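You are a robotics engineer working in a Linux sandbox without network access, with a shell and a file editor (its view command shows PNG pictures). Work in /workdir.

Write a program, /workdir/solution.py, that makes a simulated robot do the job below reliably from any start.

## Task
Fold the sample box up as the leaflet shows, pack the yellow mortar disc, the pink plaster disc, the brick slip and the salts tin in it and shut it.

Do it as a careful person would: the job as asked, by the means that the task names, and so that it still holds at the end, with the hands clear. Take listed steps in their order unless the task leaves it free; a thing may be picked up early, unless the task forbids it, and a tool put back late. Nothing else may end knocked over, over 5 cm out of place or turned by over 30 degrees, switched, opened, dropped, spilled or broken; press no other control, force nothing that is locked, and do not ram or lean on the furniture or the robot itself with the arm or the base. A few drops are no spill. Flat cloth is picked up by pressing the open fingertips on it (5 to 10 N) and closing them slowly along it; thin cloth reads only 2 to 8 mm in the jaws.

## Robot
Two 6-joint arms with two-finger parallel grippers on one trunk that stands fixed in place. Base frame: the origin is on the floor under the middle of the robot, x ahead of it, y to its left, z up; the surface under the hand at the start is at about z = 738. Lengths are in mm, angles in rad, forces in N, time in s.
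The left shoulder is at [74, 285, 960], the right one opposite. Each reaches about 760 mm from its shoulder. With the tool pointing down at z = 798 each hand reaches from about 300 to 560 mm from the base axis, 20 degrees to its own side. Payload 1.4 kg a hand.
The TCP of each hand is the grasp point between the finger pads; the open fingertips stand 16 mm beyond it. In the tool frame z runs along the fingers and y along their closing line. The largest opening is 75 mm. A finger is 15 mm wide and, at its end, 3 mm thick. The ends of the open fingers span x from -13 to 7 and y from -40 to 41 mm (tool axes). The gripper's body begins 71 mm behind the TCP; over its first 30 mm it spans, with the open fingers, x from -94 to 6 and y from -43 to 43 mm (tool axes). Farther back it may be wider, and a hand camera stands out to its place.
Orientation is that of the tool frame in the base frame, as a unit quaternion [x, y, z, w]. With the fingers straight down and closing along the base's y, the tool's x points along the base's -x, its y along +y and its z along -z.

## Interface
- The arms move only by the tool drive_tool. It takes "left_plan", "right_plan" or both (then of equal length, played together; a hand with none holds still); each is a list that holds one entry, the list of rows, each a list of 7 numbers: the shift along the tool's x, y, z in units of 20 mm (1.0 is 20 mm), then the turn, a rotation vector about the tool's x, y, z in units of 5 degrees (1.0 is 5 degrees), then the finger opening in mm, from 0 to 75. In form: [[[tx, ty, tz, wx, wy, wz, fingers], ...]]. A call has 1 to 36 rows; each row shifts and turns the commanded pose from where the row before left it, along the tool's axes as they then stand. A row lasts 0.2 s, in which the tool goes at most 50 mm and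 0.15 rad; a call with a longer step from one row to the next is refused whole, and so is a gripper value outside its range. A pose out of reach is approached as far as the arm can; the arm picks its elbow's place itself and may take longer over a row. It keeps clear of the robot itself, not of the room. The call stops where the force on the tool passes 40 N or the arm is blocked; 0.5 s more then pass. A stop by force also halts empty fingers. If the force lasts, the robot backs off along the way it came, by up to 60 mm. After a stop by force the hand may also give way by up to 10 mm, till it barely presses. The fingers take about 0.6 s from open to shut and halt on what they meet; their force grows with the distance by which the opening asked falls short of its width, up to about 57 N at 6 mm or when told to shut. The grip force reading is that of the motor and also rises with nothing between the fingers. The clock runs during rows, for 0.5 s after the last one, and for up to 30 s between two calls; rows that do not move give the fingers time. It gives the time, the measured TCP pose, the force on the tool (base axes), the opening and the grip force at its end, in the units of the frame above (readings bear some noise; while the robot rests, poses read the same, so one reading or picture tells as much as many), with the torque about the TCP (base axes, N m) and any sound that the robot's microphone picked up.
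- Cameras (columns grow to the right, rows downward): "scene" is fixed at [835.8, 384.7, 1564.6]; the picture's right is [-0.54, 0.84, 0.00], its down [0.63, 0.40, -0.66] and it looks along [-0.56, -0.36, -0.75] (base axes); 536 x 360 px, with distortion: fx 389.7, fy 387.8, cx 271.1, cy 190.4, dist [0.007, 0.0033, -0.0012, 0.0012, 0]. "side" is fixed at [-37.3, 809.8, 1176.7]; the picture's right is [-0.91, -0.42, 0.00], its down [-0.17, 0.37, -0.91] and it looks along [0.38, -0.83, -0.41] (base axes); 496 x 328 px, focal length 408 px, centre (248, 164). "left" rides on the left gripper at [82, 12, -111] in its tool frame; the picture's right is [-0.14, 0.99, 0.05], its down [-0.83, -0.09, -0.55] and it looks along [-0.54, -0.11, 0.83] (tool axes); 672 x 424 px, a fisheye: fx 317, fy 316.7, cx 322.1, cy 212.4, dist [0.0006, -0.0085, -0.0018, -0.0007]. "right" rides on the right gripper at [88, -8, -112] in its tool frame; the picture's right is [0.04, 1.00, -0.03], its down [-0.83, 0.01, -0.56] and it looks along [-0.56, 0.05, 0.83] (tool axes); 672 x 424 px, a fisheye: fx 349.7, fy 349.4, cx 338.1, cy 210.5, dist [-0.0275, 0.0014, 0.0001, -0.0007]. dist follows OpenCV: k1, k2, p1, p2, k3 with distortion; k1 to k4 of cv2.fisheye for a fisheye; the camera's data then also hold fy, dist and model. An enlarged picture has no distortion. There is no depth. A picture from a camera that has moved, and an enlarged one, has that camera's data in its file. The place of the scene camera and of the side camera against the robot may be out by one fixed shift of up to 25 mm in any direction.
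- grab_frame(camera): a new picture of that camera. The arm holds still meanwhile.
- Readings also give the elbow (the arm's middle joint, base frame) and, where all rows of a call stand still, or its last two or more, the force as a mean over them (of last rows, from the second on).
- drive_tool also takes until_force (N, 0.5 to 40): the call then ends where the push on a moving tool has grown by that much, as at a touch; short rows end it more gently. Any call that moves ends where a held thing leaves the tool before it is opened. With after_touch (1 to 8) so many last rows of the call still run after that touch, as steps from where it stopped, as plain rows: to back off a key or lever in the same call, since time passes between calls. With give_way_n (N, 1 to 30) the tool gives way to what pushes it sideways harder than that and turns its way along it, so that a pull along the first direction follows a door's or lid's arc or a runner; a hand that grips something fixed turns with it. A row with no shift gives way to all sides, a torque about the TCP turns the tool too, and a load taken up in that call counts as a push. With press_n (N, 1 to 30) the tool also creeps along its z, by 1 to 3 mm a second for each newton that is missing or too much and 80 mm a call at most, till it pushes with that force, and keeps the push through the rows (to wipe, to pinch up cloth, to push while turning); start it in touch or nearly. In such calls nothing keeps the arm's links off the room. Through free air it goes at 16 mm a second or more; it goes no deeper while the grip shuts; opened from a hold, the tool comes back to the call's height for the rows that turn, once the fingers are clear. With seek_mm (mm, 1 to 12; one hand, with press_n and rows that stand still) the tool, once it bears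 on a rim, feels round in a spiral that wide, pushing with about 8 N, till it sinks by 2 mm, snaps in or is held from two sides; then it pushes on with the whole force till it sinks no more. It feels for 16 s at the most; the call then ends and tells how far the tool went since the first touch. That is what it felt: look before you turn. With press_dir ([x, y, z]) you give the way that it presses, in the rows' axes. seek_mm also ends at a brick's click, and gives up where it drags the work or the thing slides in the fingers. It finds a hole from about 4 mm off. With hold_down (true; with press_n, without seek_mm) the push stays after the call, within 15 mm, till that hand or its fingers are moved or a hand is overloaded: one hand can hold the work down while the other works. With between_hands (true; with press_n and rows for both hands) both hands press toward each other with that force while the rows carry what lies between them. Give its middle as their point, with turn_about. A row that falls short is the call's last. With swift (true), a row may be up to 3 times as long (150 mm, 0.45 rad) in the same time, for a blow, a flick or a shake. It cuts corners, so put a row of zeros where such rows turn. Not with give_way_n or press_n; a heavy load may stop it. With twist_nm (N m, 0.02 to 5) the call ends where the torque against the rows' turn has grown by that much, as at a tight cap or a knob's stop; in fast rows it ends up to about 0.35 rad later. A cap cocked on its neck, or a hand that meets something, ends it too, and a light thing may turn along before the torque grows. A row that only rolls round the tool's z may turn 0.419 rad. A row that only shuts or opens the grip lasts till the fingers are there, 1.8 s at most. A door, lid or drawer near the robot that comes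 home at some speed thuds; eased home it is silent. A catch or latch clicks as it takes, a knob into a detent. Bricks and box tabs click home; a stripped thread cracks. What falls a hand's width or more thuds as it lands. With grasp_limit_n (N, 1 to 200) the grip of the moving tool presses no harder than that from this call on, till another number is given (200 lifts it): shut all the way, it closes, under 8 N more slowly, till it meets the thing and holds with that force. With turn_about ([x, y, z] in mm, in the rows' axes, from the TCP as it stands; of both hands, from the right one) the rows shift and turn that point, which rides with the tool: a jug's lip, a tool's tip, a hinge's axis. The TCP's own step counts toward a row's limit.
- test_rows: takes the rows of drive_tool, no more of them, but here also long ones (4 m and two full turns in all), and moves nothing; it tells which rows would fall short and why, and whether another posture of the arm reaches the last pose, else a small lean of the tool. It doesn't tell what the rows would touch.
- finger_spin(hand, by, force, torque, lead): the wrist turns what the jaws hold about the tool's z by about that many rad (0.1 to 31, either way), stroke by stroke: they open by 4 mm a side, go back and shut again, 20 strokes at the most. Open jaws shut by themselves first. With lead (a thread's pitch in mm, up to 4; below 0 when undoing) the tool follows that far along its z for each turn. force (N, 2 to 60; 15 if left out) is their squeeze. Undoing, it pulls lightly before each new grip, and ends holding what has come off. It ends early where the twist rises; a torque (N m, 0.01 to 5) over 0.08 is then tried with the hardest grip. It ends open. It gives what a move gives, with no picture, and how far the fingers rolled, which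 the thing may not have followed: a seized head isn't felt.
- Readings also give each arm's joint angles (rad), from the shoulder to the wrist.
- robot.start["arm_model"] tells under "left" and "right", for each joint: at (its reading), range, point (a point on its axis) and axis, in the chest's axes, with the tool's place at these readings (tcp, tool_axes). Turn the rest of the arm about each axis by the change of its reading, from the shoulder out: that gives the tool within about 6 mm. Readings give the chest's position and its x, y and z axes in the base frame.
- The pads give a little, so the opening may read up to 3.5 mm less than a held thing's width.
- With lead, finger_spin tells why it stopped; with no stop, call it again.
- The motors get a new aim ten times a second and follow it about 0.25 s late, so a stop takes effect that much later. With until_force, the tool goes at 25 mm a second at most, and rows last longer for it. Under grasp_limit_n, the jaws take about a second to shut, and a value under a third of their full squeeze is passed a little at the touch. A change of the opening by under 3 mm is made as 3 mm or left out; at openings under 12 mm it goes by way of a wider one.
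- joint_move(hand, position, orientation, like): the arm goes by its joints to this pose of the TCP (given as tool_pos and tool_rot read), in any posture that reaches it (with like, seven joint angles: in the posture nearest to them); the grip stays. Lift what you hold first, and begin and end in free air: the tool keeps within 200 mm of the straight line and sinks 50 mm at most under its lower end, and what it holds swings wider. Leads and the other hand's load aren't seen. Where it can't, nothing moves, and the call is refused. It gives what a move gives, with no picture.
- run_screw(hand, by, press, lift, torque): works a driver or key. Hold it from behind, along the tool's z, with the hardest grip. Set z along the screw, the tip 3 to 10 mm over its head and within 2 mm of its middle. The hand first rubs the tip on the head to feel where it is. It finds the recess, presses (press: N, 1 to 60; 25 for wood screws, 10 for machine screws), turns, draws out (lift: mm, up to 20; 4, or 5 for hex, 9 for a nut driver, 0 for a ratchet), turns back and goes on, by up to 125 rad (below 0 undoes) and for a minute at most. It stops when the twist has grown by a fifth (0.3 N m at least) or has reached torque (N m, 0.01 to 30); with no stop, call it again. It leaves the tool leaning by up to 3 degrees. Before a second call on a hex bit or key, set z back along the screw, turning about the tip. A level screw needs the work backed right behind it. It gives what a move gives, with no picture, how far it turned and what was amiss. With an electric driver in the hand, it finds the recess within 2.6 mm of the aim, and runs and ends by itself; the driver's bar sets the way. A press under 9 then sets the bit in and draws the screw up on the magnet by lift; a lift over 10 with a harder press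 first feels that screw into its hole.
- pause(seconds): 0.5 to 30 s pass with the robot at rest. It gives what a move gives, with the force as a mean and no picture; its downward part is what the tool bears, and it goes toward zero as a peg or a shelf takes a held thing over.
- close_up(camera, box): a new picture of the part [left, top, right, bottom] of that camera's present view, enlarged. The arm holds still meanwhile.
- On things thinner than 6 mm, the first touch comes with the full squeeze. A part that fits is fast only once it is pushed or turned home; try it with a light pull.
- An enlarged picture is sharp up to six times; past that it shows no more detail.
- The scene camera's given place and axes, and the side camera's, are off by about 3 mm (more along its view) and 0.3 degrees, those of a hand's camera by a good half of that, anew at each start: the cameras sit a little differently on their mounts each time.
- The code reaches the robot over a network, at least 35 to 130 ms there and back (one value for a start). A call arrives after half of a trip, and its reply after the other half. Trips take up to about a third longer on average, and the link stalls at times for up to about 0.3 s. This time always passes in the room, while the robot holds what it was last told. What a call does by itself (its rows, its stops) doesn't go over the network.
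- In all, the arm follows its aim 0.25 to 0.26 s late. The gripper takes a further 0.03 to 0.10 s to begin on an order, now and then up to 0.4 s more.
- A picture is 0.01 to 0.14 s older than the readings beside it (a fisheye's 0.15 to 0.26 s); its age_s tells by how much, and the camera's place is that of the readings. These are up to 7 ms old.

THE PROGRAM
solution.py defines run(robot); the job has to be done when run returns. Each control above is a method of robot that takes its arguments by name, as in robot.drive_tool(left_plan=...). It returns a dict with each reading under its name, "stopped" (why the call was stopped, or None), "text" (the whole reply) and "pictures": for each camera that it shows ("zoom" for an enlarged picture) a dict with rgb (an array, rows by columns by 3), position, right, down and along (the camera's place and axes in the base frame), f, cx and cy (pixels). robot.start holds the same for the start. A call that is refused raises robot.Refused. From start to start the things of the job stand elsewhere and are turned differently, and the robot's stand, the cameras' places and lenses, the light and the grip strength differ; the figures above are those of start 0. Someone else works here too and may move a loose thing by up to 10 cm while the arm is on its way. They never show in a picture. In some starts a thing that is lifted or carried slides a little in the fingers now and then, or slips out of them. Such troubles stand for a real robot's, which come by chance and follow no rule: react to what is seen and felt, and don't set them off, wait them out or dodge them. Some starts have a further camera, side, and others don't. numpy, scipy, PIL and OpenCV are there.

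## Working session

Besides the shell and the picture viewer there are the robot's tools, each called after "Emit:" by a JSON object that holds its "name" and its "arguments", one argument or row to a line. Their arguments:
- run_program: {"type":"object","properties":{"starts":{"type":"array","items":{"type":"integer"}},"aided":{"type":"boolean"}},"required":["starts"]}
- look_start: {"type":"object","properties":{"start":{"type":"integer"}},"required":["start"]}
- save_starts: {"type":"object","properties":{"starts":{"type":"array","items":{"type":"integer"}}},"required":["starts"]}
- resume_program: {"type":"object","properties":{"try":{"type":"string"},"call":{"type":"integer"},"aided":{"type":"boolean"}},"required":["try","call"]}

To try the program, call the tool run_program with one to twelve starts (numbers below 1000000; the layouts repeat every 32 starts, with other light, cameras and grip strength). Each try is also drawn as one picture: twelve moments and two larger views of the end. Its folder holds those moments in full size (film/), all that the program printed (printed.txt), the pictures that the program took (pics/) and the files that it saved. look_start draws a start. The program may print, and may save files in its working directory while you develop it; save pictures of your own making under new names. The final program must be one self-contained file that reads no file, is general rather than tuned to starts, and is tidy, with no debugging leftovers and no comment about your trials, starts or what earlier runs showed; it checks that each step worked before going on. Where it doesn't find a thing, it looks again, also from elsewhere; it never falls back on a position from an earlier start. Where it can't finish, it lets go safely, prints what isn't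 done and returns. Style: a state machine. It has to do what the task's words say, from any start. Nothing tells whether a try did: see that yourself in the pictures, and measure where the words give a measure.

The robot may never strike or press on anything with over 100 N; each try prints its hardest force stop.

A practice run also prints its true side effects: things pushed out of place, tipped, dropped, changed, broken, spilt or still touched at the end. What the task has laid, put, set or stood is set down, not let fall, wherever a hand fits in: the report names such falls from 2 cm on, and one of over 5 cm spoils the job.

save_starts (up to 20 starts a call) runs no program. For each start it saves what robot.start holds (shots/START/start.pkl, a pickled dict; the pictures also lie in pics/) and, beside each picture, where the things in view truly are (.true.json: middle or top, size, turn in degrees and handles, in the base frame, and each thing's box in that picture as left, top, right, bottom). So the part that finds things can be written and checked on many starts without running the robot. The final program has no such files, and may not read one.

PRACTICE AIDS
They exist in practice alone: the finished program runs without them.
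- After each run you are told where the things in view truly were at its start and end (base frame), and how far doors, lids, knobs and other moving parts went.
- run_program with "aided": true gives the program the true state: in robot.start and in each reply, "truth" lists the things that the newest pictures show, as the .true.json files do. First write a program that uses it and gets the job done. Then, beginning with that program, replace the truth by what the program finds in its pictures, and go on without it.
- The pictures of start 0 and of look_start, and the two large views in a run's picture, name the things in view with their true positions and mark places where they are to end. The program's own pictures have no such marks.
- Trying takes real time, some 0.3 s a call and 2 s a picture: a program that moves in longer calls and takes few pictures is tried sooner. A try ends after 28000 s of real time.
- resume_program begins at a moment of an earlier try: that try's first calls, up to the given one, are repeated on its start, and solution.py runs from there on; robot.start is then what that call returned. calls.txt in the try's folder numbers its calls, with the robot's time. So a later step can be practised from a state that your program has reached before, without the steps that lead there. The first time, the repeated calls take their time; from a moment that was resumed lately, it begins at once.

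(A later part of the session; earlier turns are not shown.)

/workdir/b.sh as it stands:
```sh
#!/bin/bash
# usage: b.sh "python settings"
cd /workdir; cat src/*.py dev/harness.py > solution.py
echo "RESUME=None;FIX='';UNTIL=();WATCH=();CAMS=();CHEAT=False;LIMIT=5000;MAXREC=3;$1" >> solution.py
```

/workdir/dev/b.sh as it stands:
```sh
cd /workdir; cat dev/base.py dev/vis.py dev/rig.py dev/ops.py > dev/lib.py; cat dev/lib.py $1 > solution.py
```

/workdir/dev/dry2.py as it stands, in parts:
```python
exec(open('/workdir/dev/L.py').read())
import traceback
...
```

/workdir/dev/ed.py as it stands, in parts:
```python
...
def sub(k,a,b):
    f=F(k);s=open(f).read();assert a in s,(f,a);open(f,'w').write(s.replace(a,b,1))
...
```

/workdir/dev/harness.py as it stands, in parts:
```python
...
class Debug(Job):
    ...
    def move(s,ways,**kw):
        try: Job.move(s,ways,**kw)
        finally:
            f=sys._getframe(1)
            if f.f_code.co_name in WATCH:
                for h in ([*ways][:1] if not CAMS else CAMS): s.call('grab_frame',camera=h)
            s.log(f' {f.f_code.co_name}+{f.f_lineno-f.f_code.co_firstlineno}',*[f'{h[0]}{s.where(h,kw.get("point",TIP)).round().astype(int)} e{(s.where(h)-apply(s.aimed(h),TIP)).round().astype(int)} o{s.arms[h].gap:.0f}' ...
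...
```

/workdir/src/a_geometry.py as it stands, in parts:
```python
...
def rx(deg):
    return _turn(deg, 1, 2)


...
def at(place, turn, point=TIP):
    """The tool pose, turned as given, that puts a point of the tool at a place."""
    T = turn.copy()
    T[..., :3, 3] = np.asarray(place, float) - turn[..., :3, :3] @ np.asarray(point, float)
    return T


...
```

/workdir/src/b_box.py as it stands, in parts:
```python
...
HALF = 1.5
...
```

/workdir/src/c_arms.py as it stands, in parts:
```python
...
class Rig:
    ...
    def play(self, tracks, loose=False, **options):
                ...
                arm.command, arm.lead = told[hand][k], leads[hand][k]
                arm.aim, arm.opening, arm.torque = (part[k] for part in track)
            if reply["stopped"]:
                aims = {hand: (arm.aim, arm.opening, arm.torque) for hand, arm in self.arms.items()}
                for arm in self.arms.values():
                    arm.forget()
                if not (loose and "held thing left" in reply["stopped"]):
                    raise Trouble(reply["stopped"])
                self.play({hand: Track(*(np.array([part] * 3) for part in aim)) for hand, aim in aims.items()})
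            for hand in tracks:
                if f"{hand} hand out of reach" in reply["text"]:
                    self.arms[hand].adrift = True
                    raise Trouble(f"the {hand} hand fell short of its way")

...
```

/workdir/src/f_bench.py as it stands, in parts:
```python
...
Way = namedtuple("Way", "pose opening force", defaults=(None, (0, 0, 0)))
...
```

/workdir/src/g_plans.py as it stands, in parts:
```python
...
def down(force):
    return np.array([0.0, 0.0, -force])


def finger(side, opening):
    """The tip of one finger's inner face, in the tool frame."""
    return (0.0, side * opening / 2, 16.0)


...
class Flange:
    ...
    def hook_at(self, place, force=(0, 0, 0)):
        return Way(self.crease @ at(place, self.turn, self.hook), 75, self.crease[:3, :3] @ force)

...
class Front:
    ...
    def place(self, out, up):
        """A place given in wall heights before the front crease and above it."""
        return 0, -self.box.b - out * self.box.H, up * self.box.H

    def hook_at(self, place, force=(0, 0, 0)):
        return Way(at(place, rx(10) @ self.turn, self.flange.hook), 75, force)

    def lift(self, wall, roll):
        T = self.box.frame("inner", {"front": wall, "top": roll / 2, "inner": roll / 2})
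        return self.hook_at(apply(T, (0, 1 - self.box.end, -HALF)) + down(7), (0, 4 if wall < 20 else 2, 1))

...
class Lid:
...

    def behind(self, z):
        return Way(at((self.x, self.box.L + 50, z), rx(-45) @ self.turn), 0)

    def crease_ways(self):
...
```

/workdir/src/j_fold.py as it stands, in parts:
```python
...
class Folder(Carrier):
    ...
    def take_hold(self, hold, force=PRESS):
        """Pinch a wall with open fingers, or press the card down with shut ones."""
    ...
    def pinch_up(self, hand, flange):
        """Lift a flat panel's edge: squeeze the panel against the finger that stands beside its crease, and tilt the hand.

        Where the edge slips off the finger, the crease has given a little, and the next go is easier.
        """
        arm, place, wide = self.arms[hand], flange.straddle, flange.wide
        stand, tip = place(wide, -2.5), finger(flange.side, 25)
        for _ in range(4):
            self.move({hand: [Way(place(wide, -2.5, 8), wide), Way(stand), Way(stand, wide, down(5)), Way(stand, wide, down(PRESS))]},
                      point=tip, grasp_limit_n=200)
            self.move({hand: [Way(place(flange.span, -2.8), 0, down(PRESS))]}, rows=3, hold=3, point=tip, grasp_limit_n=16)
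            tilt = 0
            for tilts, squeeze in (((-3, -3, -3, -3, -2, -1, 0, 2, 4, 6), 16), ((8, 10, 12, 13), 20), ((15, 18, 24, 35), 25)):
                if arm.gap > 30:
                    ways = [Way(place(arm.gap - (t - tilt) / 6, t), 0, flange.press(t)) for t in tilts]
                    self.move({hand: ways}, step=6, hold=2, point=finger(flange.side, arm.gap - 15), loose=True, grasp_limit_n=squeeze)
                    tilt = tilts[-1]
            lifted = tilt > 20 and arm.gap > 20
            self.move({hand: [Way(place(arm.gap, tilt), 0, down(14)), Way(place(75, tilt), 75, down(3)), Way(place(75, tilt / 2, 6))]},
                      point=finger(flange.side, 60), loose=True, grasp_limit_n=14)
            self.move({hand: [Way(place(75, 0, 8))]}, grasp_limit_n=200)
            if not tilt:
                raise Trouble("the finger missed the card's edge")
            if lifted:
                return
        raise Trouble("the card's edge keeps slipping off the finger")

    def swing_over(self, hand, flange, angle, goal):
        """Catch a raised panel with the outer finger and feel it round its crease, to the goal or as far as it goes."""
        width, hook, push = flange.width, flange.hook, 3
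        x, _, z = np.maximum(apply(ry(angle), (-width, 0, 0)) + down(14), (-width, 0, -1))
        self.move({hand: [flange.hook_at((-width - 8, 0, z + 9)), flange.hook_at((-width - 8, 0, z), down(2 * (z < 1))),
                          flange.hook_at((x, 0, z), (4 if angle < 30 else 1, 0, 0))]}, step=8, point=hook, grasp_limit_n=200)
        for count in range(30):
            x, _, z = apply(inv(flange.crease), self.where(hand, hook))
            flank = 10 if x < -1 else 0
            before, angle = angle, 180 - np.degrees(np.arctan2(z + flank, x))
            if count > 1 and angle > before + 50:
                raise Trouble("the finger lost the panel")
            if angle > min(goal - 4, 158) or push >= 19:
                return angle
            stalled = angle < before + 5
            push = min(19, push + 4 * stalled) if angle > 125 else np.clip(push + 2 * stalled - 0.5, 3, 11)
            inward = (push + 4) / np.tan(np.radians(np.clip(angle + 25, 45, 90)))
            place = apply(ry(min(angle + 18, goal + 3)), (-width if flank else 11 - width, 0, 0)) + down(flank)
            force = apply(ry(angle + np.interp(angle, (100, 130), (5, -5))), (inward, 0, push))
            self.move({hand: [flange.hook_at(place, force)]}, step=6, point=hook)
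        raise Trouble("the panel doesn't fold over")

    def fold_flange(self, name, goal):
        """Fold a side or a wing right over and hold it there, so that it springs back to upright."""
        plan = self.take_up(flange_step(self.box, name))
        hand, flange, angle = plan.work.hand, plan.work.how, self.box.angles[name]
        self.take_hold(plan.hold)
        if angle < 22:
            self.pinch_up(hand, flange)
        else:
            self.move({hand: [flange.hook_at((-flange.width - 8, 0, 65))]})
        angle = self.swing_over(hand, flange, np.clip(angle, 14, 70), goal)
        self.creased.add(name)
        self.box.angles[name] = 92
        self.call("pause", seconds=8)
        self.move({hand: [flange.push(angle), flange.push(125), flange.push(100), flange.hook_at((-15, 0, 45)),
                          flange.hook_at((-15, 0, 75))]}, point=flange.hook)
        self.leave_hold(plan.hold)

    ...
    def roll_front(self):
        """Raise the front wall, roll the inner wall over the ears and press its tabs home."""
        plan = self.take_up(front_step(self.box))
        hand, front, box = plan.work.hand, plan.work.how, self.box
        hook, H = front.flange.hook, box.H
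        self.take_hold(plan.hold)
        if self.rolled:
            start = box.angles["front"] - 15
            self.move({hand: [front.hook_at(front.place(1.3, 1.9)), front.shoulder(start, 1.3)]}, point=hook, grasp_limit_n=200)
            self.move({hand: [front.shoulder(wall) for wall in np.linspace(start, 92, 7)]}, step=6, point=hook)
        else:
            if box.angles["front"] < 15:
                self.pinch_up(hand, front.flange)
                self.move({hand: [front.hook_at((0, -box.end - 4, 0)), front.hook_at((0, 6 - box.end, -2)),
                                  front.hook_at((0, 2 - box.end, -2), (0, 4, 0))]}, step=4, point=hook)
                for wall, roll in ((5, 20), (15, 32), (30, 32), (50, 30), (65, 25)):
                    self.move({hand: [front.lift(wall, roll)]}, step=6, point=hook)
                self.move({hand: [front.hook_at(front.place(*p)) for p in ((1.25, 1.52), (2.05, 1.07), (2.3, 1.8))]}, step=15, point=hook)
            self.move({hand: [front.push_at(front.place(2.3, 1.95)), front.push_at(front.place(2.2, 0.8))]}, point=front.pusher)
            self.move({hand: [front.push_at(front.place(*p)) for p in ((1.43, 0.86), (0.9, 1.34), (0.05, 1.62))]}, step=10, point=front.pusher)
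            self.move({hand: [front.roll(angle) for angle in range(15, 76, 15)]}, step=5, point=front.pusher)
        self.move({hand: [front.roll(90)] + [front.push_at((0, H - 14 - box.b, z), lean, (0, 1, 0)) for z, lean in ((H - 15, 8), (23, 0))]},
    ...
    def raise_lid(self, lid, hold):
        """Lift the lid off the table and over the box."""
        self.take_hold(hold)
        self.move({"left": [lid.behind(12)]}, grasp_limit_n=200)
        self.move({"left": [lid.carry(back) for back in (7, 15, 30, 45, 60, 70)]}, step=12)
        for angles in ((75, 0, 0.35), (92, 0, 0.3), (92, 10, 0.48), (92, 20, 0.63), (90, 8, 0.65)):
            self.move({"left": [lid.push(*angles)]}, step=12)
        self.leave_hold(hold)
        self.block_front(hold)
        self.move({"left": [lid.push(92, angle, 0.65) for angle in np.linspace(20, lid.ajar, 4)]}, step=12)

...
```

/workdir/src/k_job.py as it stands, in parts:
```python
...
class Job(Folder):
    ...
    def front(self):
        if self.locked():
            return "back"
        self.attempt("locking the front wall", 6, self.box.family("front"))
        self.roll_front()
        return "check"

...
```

```bash
cd /workdir && awk '$1>=614 && $1<=660' runs/077_start14/log.txt | cut -c1-170; echo; for s in 10 15 18; do grep -n "raise_lid" runs/077_start$s/log.txt | head -8 | cut -c1-150; grep -B12 "raise_lid" runs/077_start$s/log.txt | grep plan | head -1; done; sed -n 1,120p src/a_geometry.py
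```

```text
614 track [510. -49.] 8 q0.36/815 | 
614 samples yello [552. -95.]/[550. -94.] pink  [541.  19.]/[539.  17.] brick [467.  11.]/[466.  11.] salts [ 471. -104.]/[ 468. -105.]
614 === pack t=1182 real=1182
614 === shut t=1182 real=1182
614 plan 5.0 left [510. -49.] 8 here 0s
619 track [510. -49.] 8 q0.27/524 flap:62/47 | 
620  take_hold+3 r[-51 -97  28] e[ 0 -1 -2] o9 
621  raise_lid+3 l[ -1 385   9] e[-1 -2 -3] o0 
622  raise_lid+4 l[ 10 173 222] e[ 7  2 16] o0 lid=12 flap=60 box[ 3. -9. -1.]
623  raise_lid+6 l[  2 134 111] e[ 2  1 -1] o0 back=31 lid=61 box[ 3. -9. -1.]
624  raise_lid+6 l[  4 102 108] e[4 2 0] o0 back=45 lid=65 box[ 3. -9. -1.]
625  raise_lid+6 l[  4  84 142] e[4 1 2] o0 lid=67 box[ 3. -9. -1.]
626  raise_lid+6 l[  1  60 161] e[1 4 0] o0  box[ 3. -9. -1.]
627  raise_lid+6 l[  2  85 174] e[ 2 -1  2] o0  box[ 3. -9. -1.]
628  leave_hold+1 r[ -51 -102   27] e[ 0 -6 -2] o30  box[ 3. -9. -1.]
629  leave_hold+2 r[ -51 -102   69] e[ 1 -6 -2] o30  box[ 3. -9. -1.]
630  block_front+1 r[  -1 -110   34] e[-1 -7 -3] o0  box[ 4. -6. -1.]
631  raise_lid+9 l[  8 -18 106] e[ 8 -2  9] o0 wingL=107 lid=93 wingR=120 box[ 10. -10.  -4.]
632  hook_flap+6 r[   2 -135   74] e[ 2 -1  3] o0 wingR=118 box[10. -1. -4.]
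633  hook_flap+8 r[ -4 -71  40] e[-4  6 -2] o0 flap=75 box[10. -1. -4.]
634  tuck_flap+9 l[  7 -15  94] e[7 2 2] o0 r[ -6 -79  39] e[-6  1 -4] o0 wingL=104 lid=97 flap=73 wingR=114 box[10. -1. -4.]
635  tuck_flap+9 l[  7 -17  91] e[7 3 8] o0 r[ -5 -81  39] e[-5 -1 -5] o0 flap=71 wingR=112 box[10. -1. -4.]
636  tuck_flap+9 l[  8 -18  91] e[ 8  3 16] o0 r[ -5 -83  39] e[-5 -3 -4] o0 inner=97 box[11. -3. -4.]
637  tuck_flap+9 l[  8 -19  91] e[ 8  3 21] o0 r[ -5 -84  39] e[-5 -4 -4] o0 wingR=111 box[11. -3. -4.]
638  tuck_flap+9 l[  8 -19  91] e[ 8  3 21] o0 r[ -4 -84  39] e[-4 -4 -4] o0 wingL=102 top=83 box[11. -3. -4.]
639  tuck_flap+9 l[  8 -18  90] e[ 8  4 20] o0 r[ -4 -84  39] e[-4 -4 -4] o0 lid=100 flap=67 box[11. -4. -4.]
640  tuck_flap+9 l[  9 -14  85] e[ 9  8 15] o0 r[ -4 -85  40] e[-4 -5 -3] o0 lid=107 top=85 flap=57 inner=94 box[11. -5. -5.]
641  tuck_flap+9 l[  9 -13  85] e[ 9  9 15] o0 r[ -4 -85  40] e[-4 -5 -3] o0  box[11. -5. -5.]
642  tuck_flap+9 l[  9 -10  78] e[ 9 12  8] o0 r[ -4 -86  40] e[-4 -6 -3] o0 wingL=107 lid=116 flap=43 wingR=117 box[11. -5. -5.]
643  tuck_flap+9 l[  9 -10  77] e[ 9 12  7] o0 r[ -4 -87  41] e[-4 -4 -6] o0 wingL=109 lid=118 flap=40 box[11. -6. -4.]
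644  tuck_flap+9 l[ 10 -11  77] e[10 11  7] o0 r[ -4 -88  41] e[-4 -4 -7] o0  box[11. -6. -4.]
645  tuck_flap+9 l[ 10 -11  77] e[10 11  7] o0 r[ -4 -88  41] e[-4 -4 -7] o0  box[11. -6. -4.]
646  lower_lid+10 l[  2  -9 107] e[ 2  0 -2] o0 r[   1 -102   72] e[ 1  0 -4] o0 beL=170 wingL=101 lid=107 flap=48 wingR=108 box[11. -6. -4.]
647  lower_lid+12 r[   3 -169   89] e[ 3  0 -2] o0  box[11. -6. -4.]
648  lower_lid+14 l[  1 183 159] e[ 1  0 -1] o0 beL=103 wingL=96 back=30 lid=74 wingR=103 box[11. -6. -4.]
653 track [523. -64.] 3 q0.30/365 back:38/30(-15) lid:48/74(-14) flap:112/48(-2) | sideR=90
653 samples yello [ 563. -112.]/[ 559. -112.] pink  [574. -38.]/[570. -38.] brick [480. -44.]/[477. -44.] salts [ 478. -116.]/[ 476. -117.]
653 === shut t=1249 real=1282
653 plan 5.0 left [523. -64.] 3 here 0s
658 track [522. -65.] 3 q0.16/395 lid:48/74 beR:94/103 | beR=103
659  block_front+1 r[  -3 -103   31] e[-3  0 -7] o0 
660  right_lid+4 l[ -1 173  46] e[-1  1  0] o0 

399:648  raise_lid+3 l[ -2 370  10] e[-2  3 -2] o0  box[ 3. -0.  1.]
400:649  raise_lid+4 l[ 11 164 210] e[ 8  3 16] o0 lid=11 front=90 box[  7. -11.  -1.]
401:650  raise_lid+6 l[  2 132 103] e[ 2  7 -4] o0 back=61 lid=8 box[  7. -11.  -1.]
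402:651  raise_lid+6 l[  2 101  99] e[ 2  8 -4] o0 back=77 box[  7. -11.  -1.]
403:652  raise_lid+6 l[  1  85 126] e[ 1  8 -7] o0 back=85 box[  7. -11.  -1.]
404:653  raise_lid+6 l[  3  61 151] e[ 3  7 -3] o0 back=91 lid=12 box[  7. -11.  -1.]
405:654  raise_lid+6 l[  3  85 160] e[ 3  5 -3] o0 back=85 lid=8 box[  7. -11.  -1.]
409:658  raise_lid+9 l[ 1 -7 97] e[1 6 0] o0 back=91 lid=65 box[ 7. -7. -1.]
641 plan 5.0 left [514. -25.] 11 here 0s
373:598  raise_lid+3 l[ -2 385  11] e[-2 -1 -1] o0 
374:599  raise_lid+4 l[  4 172 198] e[ 0  1 -6] o0 lid=9 front=90 box[  4. -10.  -2.]
375:600  raise_lid+6 l[  3 135 106] e[ 3  2 -4] o0 back=64 box[  4. -10.  -2.]
376:601  raise_lid+6 l[  0 104  98] e[ 0  4 -7] o0 back=80 box[  4. -10.  -2.]
377:602  raise_lid+6 l[  2  85 131] e[ 2  3 -7] o0 back=89 box[  4. -10.  -2.]
378:603  raise_lid+6 l[  3  59 156] e[ 3  2 -4] o0 back=91 lid=16 box[  4. -10.  -2.]
379:604  raise_lid+6 l[  2  86 166] e[ 2  0 -4] o0 back=86 lid=9 box[  4. -10.  -2.]
383:608  raise_lid+9 l[  1 -15  89] e[ 1  1 -4] o0 lid=70 box[ 4. -6. -2.]
591 plan 5.0 left [432. -74.] 10 here 0s
359:581  raise_lid+3 l[ -3 366  11] e[-3  1 -1] o0 
360:582  raise_lid+4 l[  4 163 186] e[ 0  4 -7] o0 front=90 lid=8 flap=61 box[ 2. -6. -0.]
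361:583  raise_lid+6 l[  1 128 104] e[ 1  4 -3] o0 back=65 box[ 2. -6. -0.]
362:584  raise_lid+6 l[-1 98 98] e[-1  6 -6] o0 back=81 box[ 2. -6. -0.]
363:585  raise_lid+6 l[  1  81 129] e[ 1  4 -5] o0 back=89 box[ 2. -6. -0.]
364:586  raise_lid+6 l[  2  58 150] e[ 2  5 -4] o0 lid=16 box[ 2. -6. -0.]
365:587  raise_lid+6 l[  3  82 160] e[ 3  2 -4] o0 back=86 lid=9 box[ 2. -6. -0.]
369:591  raise_lid+9 l[ 1 -8 98] e[ 1  4 -1] o0 back=90 lid=65 box[ 2. -4. -0.]
574 plan 4.1 left [414. -97.] 1 here 0s
"""Fold the sample box, pack the four samples in it and shut it.

Lengths are in mm, angles in degrees, forces in N; poses are 4x4 matrices.
The box frame lies in the middle of the box's floor, y towards the lid, z up.
"""
from collections import Counter, namedtuple
from contextlib import contextmanager, suppress
from itertools import product

import cv2
import numpy as np
from scipy.ndimage import map_coordinates
from scipy.sparse.csgraph import dijkstra
from scipy.spatial import KDTree
from scipy.spatial.transform import Rotation

HANDS = ("left", "right")
OTHER = {"left": "right", "right": "left"}
SIDE = {"left": 1, "right": -1}
TIP = (0.0, 0.0, 16.0)
inv = np.linalg.inv
norm = np.linalg.norm


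class Trouble(Exception):
    """A step did not go as planned."""


# --------------------------------------------------------------------------
# Geometry
# --------------------------------------------------------------------------

def _turn(deg, i, j):
    a = np.radians(deg)
    T = np.zeros(np.shape(a) + (4, 4)) + np.eye(4)
    T[..., i, i] = T[..., j, j] = np.cos(a)
    T[..., j, i] = np.sin(a)
    T[..., i, j] = -np.sin(a)
    return T


def rx(deg):
    return _turn(deg, 1, 2)


def ry(deg):
    return _turn(deg, 2, 0)


def rz(deg):
    return _turn(deg, 0, 1)


def tr(x=0.0, y=0.0, z=0.0):
    T = np.eye(4)
    T[:3, 3] = x, y, z
    return T


def rigid(v):
    """The pose with shift v[:3] and rotation vector v[3:]."""
    T = tr(*v[:3])
    T[:3, :3] = Rotation.from_rotvec(np.radians(v[3:])).as_matrix()
    return T


def turn_of(T):
    return np.degrees(Rotation.from_matrix(T[..., :3, :3]).as_rotvec())


def yaw_of(T):
    return np.degrees(np.arctan2(T[1, 0], T[0, 0]))


def wrap(deg, period=360.0):
    return (deg + period / 2) % period - period / 2


def apply(T, X):
    return (T[..., :3, :3] @ np.asarray(X, float)[..., None])[..., 0] + T[..., :3, 3]


def tool(azimuth, tilt=0.0, roll=0.0):
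    """Fingers down, rolled about their axis, then tilted towards the azimuth."""
    return rz(azimuth) @ ry(-tilt) @ rz(roll) @ ry(180.0)


def at(place, turn, point=TIP):
    """The tool pose, turned as given, that puts a point of the tool at a place."""
    T = turn.copy()
    T[..., :3, 3] = np.asarray(place, float) - turn[..., :3, :3] @ np.asarray(point, float)
    return T


def between(A, B, shares, point=TIP):
    """Poses on the way from A to B, along which the point goes straight."""
    t = np.asarray(shares, float)[:, None]
    T = np.tile(np.eye(4), (len(t), 1, 1))
    T[:, :3, :3] = A[:3, :3] @ Rotation.from_rotvec(t * np.radians(turn_of(inv(A) @ B))).as_matrix()
    return at((1 - t) * apply(A, point) + t * apply(B, point), T, point)


def block_distance(X, low, high):
    """Distance of points from an axis-parallel block, below zero inside it."""
    d = np.maximum(low - X, X - high)
    return norm(np.maximum(d, 0), axis=-1) + np.minimum(d.max(-1), 0)


# --------------------------------------------------------------------------
# The arms' build
# --------------------------------------------------------------------------

ROOT = {"left": tr(60, 300, 960), "right": tr(60, -300, 960)}
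LOW = np.array([-147.8, -88.0, -88.0, -88.0, -88.0, -118.0])
HIGH = np.array([147.8, 118.0, 85.0, 88.0, 88.0, 118.0])
AXES = (2, 1, 1, 1, 2, 0)
MASSES = ((1, (0, 0, 190), 1.3), (2, (150, 0, 50), 1.0), (3, (60, 0, 30), 0.45),
          (4, (30, 0, 0), 0.4), (6, (-44, 0, -90), 0.6), (6, (70, 0, -115), 0.12))
TRUNK = ((np.array([-80, -440, 740]), np.array([166, 440, 880])),
         (np.array([-60, -50, 0]), np.array([50, 50, 1800])))
```

```bash
cd /workdir && cat dev/ed.py && cat > /tmp/e1.py <<'E'
import sys;sys.path.insert(0,'/workdir/dev')
from ed import *
sub('g','''    def behind(self, z):
        return Way(at((self.x, self.box.L + 50, z), rx(-45) @ self.turn), 0)
''','''    def behind(self, z, gap=50, sway=0):
        return Way(at((self.x + sway, self.box.L + gap, z), rx(-45) @ self.turn), 0)
''')
sub('j','''        """Lift the lid off the table and over the box."""
        self.take_hold(hold)
        self.move({"left": [lid.behind(12)]}, grasp_limit_n=200)
''','''        """Lift the lid off the table and over the box. The fingers wriggle under it, or else they would stick to its flap."""
        self.take_hold(hold)
        self.move({"left": [lid.behind(12)]}, grasp_limit_n=200)
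        self.move({"left": [lid.behind(10, 18 - 3 * k, 14 * (-1) ** k) for k in range(11)]}, step=10)
''')
sub('c','''for hand, aim in aims.items()})''','''for hand, aim in aims.items()}, loose)''')
E
python3 /tmp/e1.py; grep -n "=== shut" runs/077_start10/log.txt | head -2; ./b.sh "RESUME=('077_start14',614);FIX='j.creased=set();j.doubted=False;j.closed=False';MAXREC=3;LIMIT=600"
for s in 5 10 13 14 15 16 18 19 22; do grep -B2 "^!!.*force" runs/077_start$s/log.txt | grep -v "^--" | cut -c1-110 | sed "s/^/$s: /" ; done | head -60
```

```text
import glob
def F(k): return glob.glob(f'/workdir/src/{k}_*.py')[0] if len(k)==1 else k
def sub(k,a,b):
    f=F(k);s=open(f).read();assert a in s,(f,a);open(f,'w').write(s.replace(a,b,1))
def span(k,a,b,new):
    """replace from the start of a up to (not including) b"""
    f=F(k);s=open(f).read();i=s.index(a);j=s.index(b,i+1) if b else len(s);open(f,'w').write(s[:i]+new+s[j:])
395:641 === shut t=1284 real=1274
431:682 === shut t=1363 real=1381
15: 186  pinch_up+15 l[92 15  2] e[ 4 -3  0] o52 sideR=19
15: 187  pinch_up+15 l[91 20  2] e[0 0 0] o23 sideR=10
15: !! While folding the sides: stopped in row 9 (right hand): the force on the tool passed its limit at 40 N (the
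16: 314 track [443.  51.] 0 q0.38/402 | 
16: 315  take_hold+5 l[-2 45  6] e[0 0 0] o0 
16: !! While locking the front wall: stopped in row 6 (left hand): the force on the tool passed its limit at 40 N 
18: 190  pinch_up+15 l[99 17  1] e[ 7 -1 -1] o50 sideR=18
18: 191  pinch_up+15 l[99 18  4] e[0 0 0] o21 sideR=13
18: !! While folding the sides: stopped in row 10 (left hand): the force on the tool passed its limit at 40 N (the
18: 414  pinch_up+15 l[-88 267   1] e[ 0  3 -2] o52 wingL=19
18: 415  pinch_up+15 l[-99 267   4] e[0 0 0] o46 wingL=7
18: !! While folding the wings: stopped in row 5 (left hand): the force on the tool passed its limit at 40 N (the 
19: 97  pinch_up+15 l[-95  22   6] e[-10   4   2] o46 sideL=38
19: 98  pinch_up+18 l[-89  15   9] e[0 0 0] o74 sideL=14
19: !! While folding the sides: stopped in row 3 (left hand): the force on the tool passed its limit at 47 N (the 
19: 169  pinch_up+15 l[94 17  2] e[ 7 -1 -1] o51 sideR=18
19: 170  pinch_up+15 l[90 19  4] e[0 0 0] o20 sideR=15
19: !! While folding the sides: stopped in row 10 (left hand): the force on the tool passed its limit at 40 N (the
22: 284  pinch_up+15 r[  -3 -164    6] e[-3 -9  2] o47 top=1 inner=38
22: 285  pinch_up+18 r[   7 -158    9] e[0 0 0] o74 inner=14 sideR=92 feR=118
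22: !! While locking the front wall: stopped in row 2 (right hand): the force on the tool passed its limit at 46 N
22: 308  pinch_up+15 r[  -4 -162    3] e[-4 -4  0] o53 inner=31
22: 309  pinch_up+15 r[   2 -162    8] e[0 0 0] o49 inner=21
22: !! While locking the front wall: stopped in row 10 (right hand): the force on the tool passed its limit at 46 
```

Emit:
{"name": "resume_program", "arguments": {
  "try": "077_start14",
  "call": 614,
  "aided": true
}}

```text
start 14: the program ran to its end; ended at 1256 s after 36 calls; force stops 0; side effects: none; picture: runs/079_start14/film.png
truly, at the start (base frame, mm): sample box middle [530.0, 278.0, 739.0], turned 51.0 degrees; yellow mortar disc middle [547.0, -6.0, 747.0], turned -93.0 degrees; sample box inside top [529.0, 279.0, 740.0], turned 51.0 degrees; pink plaster disc middle [451.0, -127.0, 747.0], turned -64.0 degrees; brick slip middle [642.0, -121.0, 747.0], turned -8.0 degrees; salts tin middle [555.0, -326.0, 747.0], turned -88.0 degrees; sample box left back ear middle [362.0, 268.0, 739.0], turned to 0.0 degrees (shut 90.0, open 0.0); sample box left side middle [459.0, 190.0, 739.0], turned to 0.0 degrees (shut 90.0, open 0.0); sample box left lid wing middle [272.0, 353.0, 739.0], turned to 0.0 degrees (shut 90.0, open 0.0); sample box back wall middle [433.0, 357.0, 739.0], turned to -0.0 degrees (shut 90.0, open 0.0); sample box left front ear middle [555.0, 113.0, 739.0], turned to -0.0 degrees (shut 90.0, open 0.0); sample box lid middle [339.0, 432.0, 739.0], turned to -0.0 degrees (shut 90.0, open 0.0); sample box front wall middle [628.0, 200.0, 739.0], turned to -0.0 degrees (shut 90.0, open 0.0); sample box wall top middle [651.0, 182.0, 739.0], turned to -0.0 degrees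 (shut 90.0, open 0.0); sample box right back ear middle [504.0, 445.0, 739.0], turned to 0.0 degrees (shut 90.0, open 0.0); sample box right side middle [601.0, 367.0, 739.0], turned to -0.0 degrees (shut 90.0, open 0.0)
truly, at the end (base frame, mm): sample box middle [516.0, -52.0, 739.0], turned 8.0 degrees; yellow mortar disc middle [555.0, -98.0, 750.0], turned -87.0 degrees; pink plaster disc middle [543.0, 13.0, 750.0], turned -57.0 degrees; brick slip middle [471.0, 7.0, 750.0], turned 9.0 degrees; salts tin middle [473.0, -110.0, 750.0], turned -82.0 degrees; sample box wall top middle [529.0, -147.0, 791.0], turned to 80.8 degrees (shut 90.0, open 0.0); sample box left side middle [429.0, -64.0, 765.0], turned to 89.6 degrees (shut 90.0, open 0.0); sample box left lid wing middle [435.0, -59.0, 767.0], turned to 95.9 degrees (shut 90.0, open 0.0); sample box front wall middle [529.0, -151.0, 765.0], turned to 89.5 degrees (shut 90.0, open 0.0); sample box inner wall middle [528.0, -144.0, 766.0], turned to 98.3 degrees (shut 90.0, open 0.0); sample box lid flap middle [528.0, -139.0, 762.0], turned to 85.6 degrees (shut 90.0, open 0.0); sample box left back ear middle [445.0, 35.0, 765.0], turned to 90.1 degrees (shut 90.0, open 0.0); sample box lid middle [515.0, -45.0, 787.0], turned to 94.2 degrees (shut 90.0, open 0.0); sample box back wall middle [502.0, 47.0, 765.0], turned to 87.8 degrees (shut 90.0, open 0.0); sample box right back ear middle [560.0, 51.0, 764.0], turned to 89.6 degrees (shut 90.0, open 0.0); sample box right lid wing middle [593.0, -37.0, 767.0], turned to 102.2 degrees (shut 90.0, open 0.0)
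truly, parts that move: sample box left back ear turns from 90 (shut) to 0 (open) degrees: 0 at the start, 0 to 95.3 on the way, 90.1 at the end; sample box left side turns from 90 (shut) to 0 (open) degrees: 0 at the start, 0 to 89.6 on the way, 89.6 at the end; sample box left lid wing turns from 90 (shut) to 0 (open) degrees: 0 at the start, 0 to 96.1 on the way, 95.9 at the end; sample box back wall turns from 90 (shut) to 0 (open) degrees: -0 at the start, -0 to 90.6 on the way, 87.8 at the end; sample box left front ear turns from 90 (shut) to 0 (open) degrees: -0 at the start, -0 to 89.8 on the way, 89.6 at the end; sample box lid turns from 90 (shut) to 0 (open) degrees: -0 at the start, -1.2 to 94.2 on the way, 94.2 at the end; sample box front wall turns from 90 (shut) to 0 (open) degrees: -0 at the start, -0 to 90.2 on the way, 89.5 at the end; sample box wall top turns from 90 (shut) to 0 (open) degrees: -0 at the start, -0 to 81.4 on the way, 80.8 at the end
650 done real=91 {}
```

```bash
cd /workdir && cut -c1-150 runs/079_start14/log.txt; cat runs/077_start22/printed.txt | head -3 | cut -c1-600; sed -n '283,286p;307,310p' runs/077_start22/calls.txt | cut -c1-400
```

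```text
614 === shut t=1182 real=0
614 plan 5.0 left [510. -49.] 8 here 0s
619 glance [ 0. -1.  0.] q0.27 
620  take_hold+3 r[-51 -97  28] e[ 0 -1 -2] o9 
621  raise_lid+3 l[ -2 385   9] e[-2 -2 -3] o0 
622  raise_lid+4 l[ 13 327   6] e[-1  2 -4] o0 flap=60 box[ 2. -3.  0.]
623  raise_lid+5 l[  6 174 203] e[ 2  2 -3] o0 lid=9 box[ 2. -3.  0.]
624  raise_lid+7 l[  3 136 112] e[3 3 0] o0 back=67 box[ 2. -3.  0.]
625  raise_lid+7 l[  2 104 106] e[ 2  5 -1] o0 back=83 box[ 2. -3.  0.]
626  raise_lid+7 l[  1  87 139] e[ 1  4 -1] o0 back=90 box[ 2. -3.  0.]
627  raise_lid+7 l[  4  60 162] e[4 3 0] o0 lid=18 box[ 2. -3.  0.]
628  raise_lid+7 l[  2  86 172] e[2 0 0] o0 back=87 lid=10 box[ 2. -3.  0.]
629  leave_hold+1 r[-51 -99  28] e[ 0 -3 -2] o30  box[ 2. -3.  0.]
630  leave_hold+2 r[ -52 -100   70] e[ 0 -4 -2] o30  box[ 2. -3.  0.]
631  block_front+1 r[   0 -106   36] e[ 0 -3 -1] o0 
632  raise_lid+10 l[  4 -12  96] e[ 4  3 -1] o0 lid=68
633  hook_flap+6 r[   4 -135   76] e[ 4 -1  5] o0 
634  hook_flap+8 r[ -3 -72  43] e[-3  4  1] o0 lid=74 flap=105
635  tuck_flap+9 l[  4 -15  92] e[4 1 1] o0 r[ -2 -81  42] e[-2 -1 -2] o0 lid=71 flap=103
636  tuck_flap+9 l[  5 -17  90] e[5 2 7] o0 r[ -2 -81  41] e[-2 -2 -2] o0 
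637  tuck_flap+9 l[  5 -20  81] e[5 1 6] o0 r[ -2 -82  41] e[-2 -2 -2] o0 lid=76 flap=108
638  tuck_flap+9 l[  5 -21  70] e[5 1 0] o0 r[ -2 -84  44] e[-2 -1 -2] o0 lid=82
639  lower_lid+10 l[  4 -20  70] e[ 4  1 -2] o0 r[   0 -103   74] e[ 0 -1 -2] o0 lid=85 flap=91
640  lower_lid+12 r[   0 -171   91] e[ 0 -2 -1] o0 
641  press_lid+3 l[  3 -20  79] e[3 0 1] o0 
642  press_lid+4 l[  1 -23  49] e[ 1  1 -2] o0 lid=92 flap=88
643  rise+6 l[  3 -24  91] e[3 1 0] o0 lid=94 flap=86
648 track [512. -54.] 7 q0.38/318 back:88/88(42) lid:94/94(36) flap:80/86(19) beL:98/90 | beL=90
648 samples yello None/[551. -99.] pink  None/[540.  12.] brick None/[468.   6.] salts None/[ 469. -111.]
648 === shut t=1249 real=88
648 === finish t=1249 real=88
650 END {'beL': 90, 'sideL': 90, 'wingL': 96, 'back': 88, 'feL': 90, 'lid': 94, 'front': 90, 'top': 81, 'beR': 90, 'sideR': 91, 'flap': 86, 'wingR': 1
!! 650 done real=91 {}
While locking the front wall: stopped in row 2 (right hand): the force on the tool passed its limit at 46 N (the readings are from after the stop); the commanded pose is now the measured one
While locking the front wall: stopped in row 10 (right hand): the force on the tool passed its limit at 46 N (the readings are from after the stop); the commanded pose is now the measured one
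While locking the front wall: the card's edge keeps slipping off the finger
283 556.5 s drive_tool
284 559.1 s drive_tool
285 560.1 s drive_tool
286 561.3 s drive_tool
307 593.4 s drive_tool
308 595.2 s drive_tool
309 597.6 s drive_tool
310 598.8 s drive_tool
```

```bash
cd /workdir && awk '($1>=273 && $1<=385)' runs/077_start22/log.txt | grep -v "plan\|take_hold\|let_go\|rise\|leave_hold" | cut -c1-120 | sed 's/  */ /g' | head -90; echo; grep -A28 "=== front" runs/077_start18/log.txt | grep "pinch_up\|roll_front" | head -24 | cut -c1-110 | sed 's/  */ /g'
```

```text
273 track [394. 128.] 0 q0.43/553 sideR:92(49) feR:94/95(17) beR:96/96(6) | 
273 === ears t=535 real=554
273 === front t=535 real=554
278 track [396. 128.] 0 q0.36/401 | 
280 pinch_up+8 r[ -3 -174 -1] e[-3 1 -2] o74 
281 pinch_up+10 r[ -2 -170 -1] e[-2 0 -1] o68 
282 pinch_up+15 r[ -3 -156 1] e[-3 2 -2] o58 top=4 inner=4
283 pinch_up+15 r[ -2 -160 3] e[-2 -3 0] o57 top=7 inner=9
284 pinch_up+15 r[ -3 -164 6] e[-3 -9 2] o47 top=1 inner=38
285 pinch_up+18 r[ 7 -158 9] e[0 0 0] o74 inner=14 sideR=92 feR=118
285 === recover t=560 real=579
298 track [396. 130.] 1 q0.42/602 front:2/-0(50) top:0/0(42) inner:12(42) | 
298 === front t=574 real=592
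303 track [397. 130.] 1 q0.37/413 | 
305 pinch_up+8 r[ -4 -176 -3] e[-4 -1 -3] o74 
306 pinch_up+10 r[ -5 -172 -3] e[-5 -2 -3] o68 
307 pinch_up+15 r[ -5 -155 1] e[-5 3 -2] o56 inner=21
308 pinch_up+15 r[ -4 -162 3] e[-4 -4 0] o53 inner=31
309 pinch_up+15 r[ 2 -162 8] e[0 0 0] o49 inner=21
309 === recover t=598 real=615
322 track [401. 136.] 2 q0.41/605 front:2/0(49) top:0/0(41) inner:18(40) | 
322 === front t=611 real=628
327 track [402. 136.] 2 q0.34/379 | 
329 pinch_up+8 r[ -6 -177 -3] e[-6 -2 -3] o75 
330 pinch_up+10 r[ -6 -173 -2] e[-6 -3 -3] o68 
331 pinch_up+15 r[ -7 -155 -1] e[-6 2 -4] o54 inner=29
332 pinch_up+15 r[ -5 -163 0] e[-5 -6 -3] o48 inner=38
333 pinch_up+15 r[ -5 -165 11] e[-5 -9 6] o41 inner=65
334 pinch_up+18 r[ -3 -164 7] e[-3 -6 -1] o75 inner=30
335 pinch_up+20 r[ -2 -195 5] e[-2 -7 -3] o75 
336 roll_front+13 r[ 6 -202 4] e[ 5 11 7] o75 
337 roll_front+16 r[ 6 -191 24] e[ 5 18 6] o75 front=7 top=4 inner=40
338 roll_front+16 r[ 5 -175 50] e[ 4 19 3] o75 front=15 top=7 inner=48
339 roll_front+16 r[ 2 -172 71] e[2 6 0] o75 front=20
340 roll_front+16 r[ 6 -134 98] e[ 6 13 6] o75 front=4 top=-0 inner=30
341 roll_front+16 r[ 3 -109 109] e[ 3 15 7] o75 
342 roll_front+17 r[ -1 -225 96] e[-1 1 -4] o75 
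343 roll_front+18 r[ 0 -221 41] e[-1 -1 -3] o43 
344 roll_front+19 r[ 0 -102 88] e[ 0 -1 -2] o43 
345 roll_front+20 r[ 0 -61 63] e[ 0 0 -1] o43 
346 roll_front+21 r[ 1 -50 24] e[1 7 0] o43 
347 roll_front+24 r[ -8 -85 3] e[ -8 -3 -15] o35 
348 roll_front+24 r[ -8 -84 3] e[-8 0 -8] o31 
349 roll_front+24 r[ -7 -85 4] e[-7 4 -6] o23 
350 roll_front+24 r[ -3 -94 8] e[-3 0 -2] o0 
351 roll_front+24 r[ -3 -94 8] e[-3 0 -2] o0 
352 roll_front+29 r[ -4 -95 9] e[-4 -1 -3] o55 
362 track [401. 136.] 2 q0.40/600 front:6/4(44) top:0/-0(36) inner:28(36) | 
362 === front t=686 real=701
367 track [403. 135.] 2 q0.35/377 | 
369 pinch_up+8 r[ -2 -177 -2] e[-2 -2 -2] o75 front=-0
370 pinch_up+10 r[ -2 -169 1] e[-2 1 1] o58 
371 pinch_up+15 r[ -3 -157 -2] e[-3 0 -4] o49 inner=39
372 pinch_up+15 r[ -2 -162 2] e[-2 -4 -1] o43 inner=49
374 pinch_up+15 r[ -1 -150 -4] e[-1 5 -9] o2 top=11 inner=112 box[-1. -3. -1.]
375 pinch_up+18 r[ -2 -167 7] e[-2 -8 -1] o74 top=0 inner=62 box[-1. -3. -1.]
376 pinch_up+20 r[ -1 -196 5] e[-1 -7 -3] o74 box[-1. -3. -1.]
377 pinch_up+8 r[ -1 -172 -3] e[-1 3 -3] o75 box[-1. -3. -1.]
378 pinch_up+10 r[ -1 -170 -3] e[-1 0 -3] o71 box[-1. -3. -1.]
379 pinch_up+15 r[ -2 -141 -5] e[-2 16 -9] o33 inner=66 box[-1. -3. -1.]
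380 pinch_up+15 r[ -1 -148 -4] e[-1 9 -8] o10 top=15 inner=90 box[-1. -3. -1.]
381 pinch_up+18 r[ 2 -161 5] e[ 1 -3 -2] o74 top=3 inner=62 box[-1. -3. -1.]
382 pinch_up+20 r[ 1 -191 4] e[ 1 -3 -4] o74 box[-1. -3. -1.]
383 pinch_up+8 r[ -1 -176 -3] e[-2 -1 -3] o75 box[-1. -3. -1.]
384 pinch_up+10 r[ -1 -171 -3] e[-2 -1 -3] o66 box[-1. -3. -1.]
385 pinch_up+15 r[ -1 -141 -5] e[-1 17 -8] o22 top=5 inner=74 box[-1. -3. -1.]

313 pinch_up+8 r[ -4 -165 -1] e[-4 -2 -2] o70 
314 pinch_up+10 r[ -4 -161 -1] e[-4 -2 -2] o59 
315 pinch_up+15 r[ -4 -150 -1] e[-5 -2 -4] o55 top=3 inner=5
316 pinch_up+15 r[ -3 -153 1] e[-4 -6 -2] o49 inner=14
317 pinch_up+15 r[ -3 -157 9] e[ -3 -11 5] o41 inner=39
318 pinch_up+18 r[ -2 -151 7] e[-2 -3 -1] o75 top=-1 inner=12
319 pinch_up+20 r[ -3 -180 7] e[-3 -2 -1] o75 
320 roll_front+13 r[ -1 -199 0] e[-1 1 2] o75 
321 roll_front+16 r[ -1 -194 21] e[-1 3 2] o75 top=4 inner=22 front=3
322 roll_front+16 r[ -1 -178 47] e[-1 5 2] o75 top=10 inner=32 front=12
323 roll_front+16 r[ -1 -166 69] e[-1 0 1] o75 front=21 back=2
324 roll_front+16 r[ -1 -139 88] e[-1 -1 0] o75 inner=30 front=43
325 roll_front+16 r[ -1 -115 97] e[-1 1 0] o75 top=8 inner=28 front=61
326 roll_front+17 r[ -1 -211 93] e[-1 0 -1] o75 top=1 inner=17 front=27 back=0
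327 roll_front+18 r[ -3 -208 40] e[-3 -2 -1] o40 
328 roll_front+19 r[ -1 -106 80] e[ -2 -12 -3] o40 top=6 inner=25 front=72
329 roll_front+20 r[ -1 -66 67] e[ -1 -10 7] o40 top=35 inner=37 front=91
330 roll_front+21 r[ 5 -50 37] e[ 5 3 14] o40 top=84
331 roll_front+24 r[ 4 -76 24] e[4 1 6] o31 feL=93 top=98 inner=46 feR=92
332 roll_front+24 r[ 1 -78 7] e[ 1 1 -4] o28 inner=60
333 roll_front+24 r[ 1 -82 7] e[ 1 1 -3] o21 feL=90 top=83 inner=83 front=89 feR=90
334 roll_front+24 r[ 0 -88 8] e[ 0 -1 -2] o8 top=70 inner=110
335 roll_front+24 r[ 0 -88 8] e[ 0 -1 -2] o8 
355 pinch_up+8 l[ -4 327 -2] e[-4 2 -3] o65 
```

```bash
cd /workdir && awk '($1>=303)' runs/077_start19/log.txt | grep "track\|===\|!!" | cut -c1-140 | sed 's/  */ /g' | head; cat > /tmp/e1.py <<'E'
import sys;sys.path.insert(0,'/workdir/dev')
from ed import *
sub('g','''(0, 1 - self.box.end, -HALF)) + down(7), (0, 4 if wall < 20 else 2, 1))''','''(0, 1 - self.box.end, -HALF)) + down(np.interp(wall, (5, 40), (7, 20))),
                            (0, 4 if wall < 20 else 2, 1))''')
sub('j','''            self.move({hand: [Way(place(arm.gap, tilt), 0, down(14)), Way(place(75, tilt), 75, down(3)), Way(place(75, tilt / 2, 6))]},
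                      point=finger(flange.side, 60), loose=True, grasp_limit_n=14)
''','''            eased = [Way(place(arm.gap + 3, tilt), min(75, arm.gap + 5), down(force)) for force in (15, 14, 12, 3)]
            self.move({hand: eased + [Way(place(75, tilt), 75, down(2)), Way(place(75, tilt / 2, 6))]},
                      point=finger(flange.side, 60), loose=True, grasp_limit_n=14)
''')
sub('j','''        if self.rolled:
            start''','''        if self.rolled or box.angles["front"] > 30 and box.angles["top"] + box.angles["inner"] > 80:
            start''')
sub('j','''                self.pinch_up(hand, front.flange)
                self.move({hand: [front.hook_at((0, -box.end - 4, 0))''','''                self.get_under(hand, front.flange, box.angles["inner"])
                self.move({hand: [front.hook_at((0, -box.end - 4, 0))''')
sub('j','''        if angle < 22:
            self.pinch_up(hand, flange)
        else:
            self.move({hand: [flange.hook_at((-flange.width - 8, 0, 65))]})
''','''        self.get_under(hand, flange, angle)
''')
sub('j','''    def swing_over(''','''    def get_under(self, hand, flange, angle):
        """Bring the outer finger above a panel's edge, which has to stand clear of the table."""
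        if angle < 22:
            self.pinch_up(hand, flange)
        else:
            self.move({hand: [flange.hook_at((-flange.width - 10, 0, 65))]}, grasp_limit_n=200)

    def swing_over(''')
E
python3 /tmp/e1.py; sed -i 's/get_under/expose_edge/g' src/j_fold.py;  ./b.sh "UNTIL=('back',);RESUME=('077_start22',362);FIX='j.creased=set();j.doubted=False;j.closed=False';MAXREC=2;LIMIT=400"
```

```text
303 track [434. 99.] -10 q0.42/563 sideR:92(58) feR:94/96(20) beR:98/96(1) | 
303 === ears t=595 real=587
303 === front t=595 real=587
308 track [434. 99.] -10 q0.37/477 | 
330 === recover t=652 real=652
341 track [408. 113.] -13 q0.34/677 front:54/51(20) top:0/52(23) inner:94/42(24) | front=51 top=52 inner=42
341 === front t=666 real=670
346 track [409. 113.] -13 q0.29/532 top:0/52 inner:94/42 | 
357 track [413. 52.] -10 q0.46/377 top:0/52 inner:94/42 sideL:90/90(39) sideR:92(40) | 
362 track [414. 53.] -10 q0.29/455 top:0/52 inner:94/42 | 
```

Emit:
{"name": "resume_program", "arguments": {
  "try": "077_start22",
  "call": 362,
  "aided": true
}}

```text
start 22: the program ran to its end; ended at 1015 s after 173 calls; force stops 2, the hardest at 46 N; side effects: none; picture: runs/080_start22/film.png
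truly, at the start (base frame, mm): sample box middle [453.0, 199.0, 748.0], turned 39.0 degrees; yellow mortar disc middle [317.0, -234.0, 756.0], turned -121.0 degrees; sample box inside top [452.0, 200.0, 750.0], turned 39.0 degrees; pink plaster disc middle [582.0, -28.0, 756.0], turned -10.0 degrees; brick slip middle [539.0, -201.0, 756.0], turned -62.0 degrees; salts tin middle [479.0, -77.0, 756.0], turned -48.0 degrees; sample box left side middle [362.0, 125.0, 748.0], turned to 0.0 degrees (shut 90.0, open 0.0); sample box left front ear middle [438.0, 30.0, 748.0], turned to -0.0 degrees (shut 90.0, open 0.0); sample box left back ear middle [284.0, 222.0, 748.0], turned to 0.0 degrees (shut 90.0, open 0.0); sample box left lid wing middle [213.0, 327.0, 748.0], turned to 0.0 degrees (shut 90.0, open 0.0); sample box back wall middle [374.0, 297.0, 748.0], turned to -0.0 degrees (shut 90.0, open 0.0); sample box inner wall middle [571.0, 52.0, 748.0], turned to -0.0 degrees (shut 90.0, open 0.0); sample box wall top middle [552.0, 76.0, 748.0], turned to -0.0 degrees (shut 90.0, open 0.0); sample box front wall middle [532.0, 100.0, 748.0], turned to -0.0 degrees (shut 90.0, open 0.0); sample box lid middle [299.0, 391.0, 748.0], turned to -0.0 degrees (shut 90.0, open 0.0); sample box right side middle [545.0, 272.0, 748.0], turned to -0.0 degrees (shut 90.0, open 0.0)
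truly, at the end (base frame, mm): sample box middle [405.0, 138.0, 748.0], turned 2.0 degrees; yellow mortar disc middle [317.0, -234.0, 756.0], turned -121.0 degrees; sample box inside top [405.0, 140.0, 750.0], turned 2.0 degrees; pink plaster disc middle [514.0, -368.0, 756.0], turned -39.0 degrees; brick slip middle [539.0, -201.0, 756.0], turned -62.0 degrees; salts tin middle [410.0, -345.0, 756.0], turned -77.0 degrees; sample box inner wall middle [410.0, 32.0, 806.0], turned to 79.1 degrees (shut 90.0, open 0.0); sample box wall top middle [411.0, 6.0, 796.0], turned to 34.5 degrees (shut 90.0, open 0.0); sample box left back ear middle [342.0, 228.0, 776.0], turned to 94.0 degrees (shut 90.0, open 0.0); sample box front wall middle [410.0, 23.0, 770.0], turned to 52.1 degrees (shut 90.0, open 0.0); sample box left front ear middle [348.0, 41.0, 776.0], turned to 89.2 degrees (shut 90.0, open 0.0); sample box left side middle [316.0, 134.0, 776.0], turned to 91.0 degrees (shut 90.0, open 0.0); sample box right front ear middle [471.0, 46.0, 775.0], turned to 89.5 degrees (shut 90.0, open 0.0); sample box back wall middle [400.0, 264.0, 748.0], turned to -0.0 degrees (shut 90.0, open 0.0); sample box right back ear middle [461.0, 233.0, 775.0], turned to 95.4 degrees (shut 90.0, open 0.0); sample box right side middle [494.0, 142.0, 776.0], turned to 91.6 degrees (shut 90.0, open 0.0)
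truly, parts that move: sample box left side turns from 90 (shut) to 0 (open) degrees: 0 at the start, 0 to 151.9 on the way, 91 at the end; sample box left front ear turns from 90 (shut) to 0 (open) degrees: -0 at the start, -49 to 172 on the way, 89.2 at the end; sample box left back ear turns from 90 (shut) to 0 (open) degrees: 0 at the start, -41.4 to 170.7 on the way, 94 at the end; sample box left lid wing turns from 90 (shut) to 0 (open) degrees: 0 at the start, 0 to 0 on the way, 0 at the end; sample box back wall turns from 90 (shut) to 0 (open) degrees: -0 at the start, -0.1 to 0.1 on the way, -0 at the end; sample box inner wall turns from 90 (shut) to 0 (open) degrees: -0 at the start, -0 to 140 on the way, 79.1 at the end; sample box wall top turns from 90 (shut) to 0 (open) degrees: -0 at the start, -0.4 to 60.7 on the way, 34.5 at the end; sample box front wall turns from 90 (shut) to 0 (open) degrees: -0 at the start, -0.1 to 90.7 on the way, 52.1 at the end
535 check real=435 {'e front wall': 2}
```

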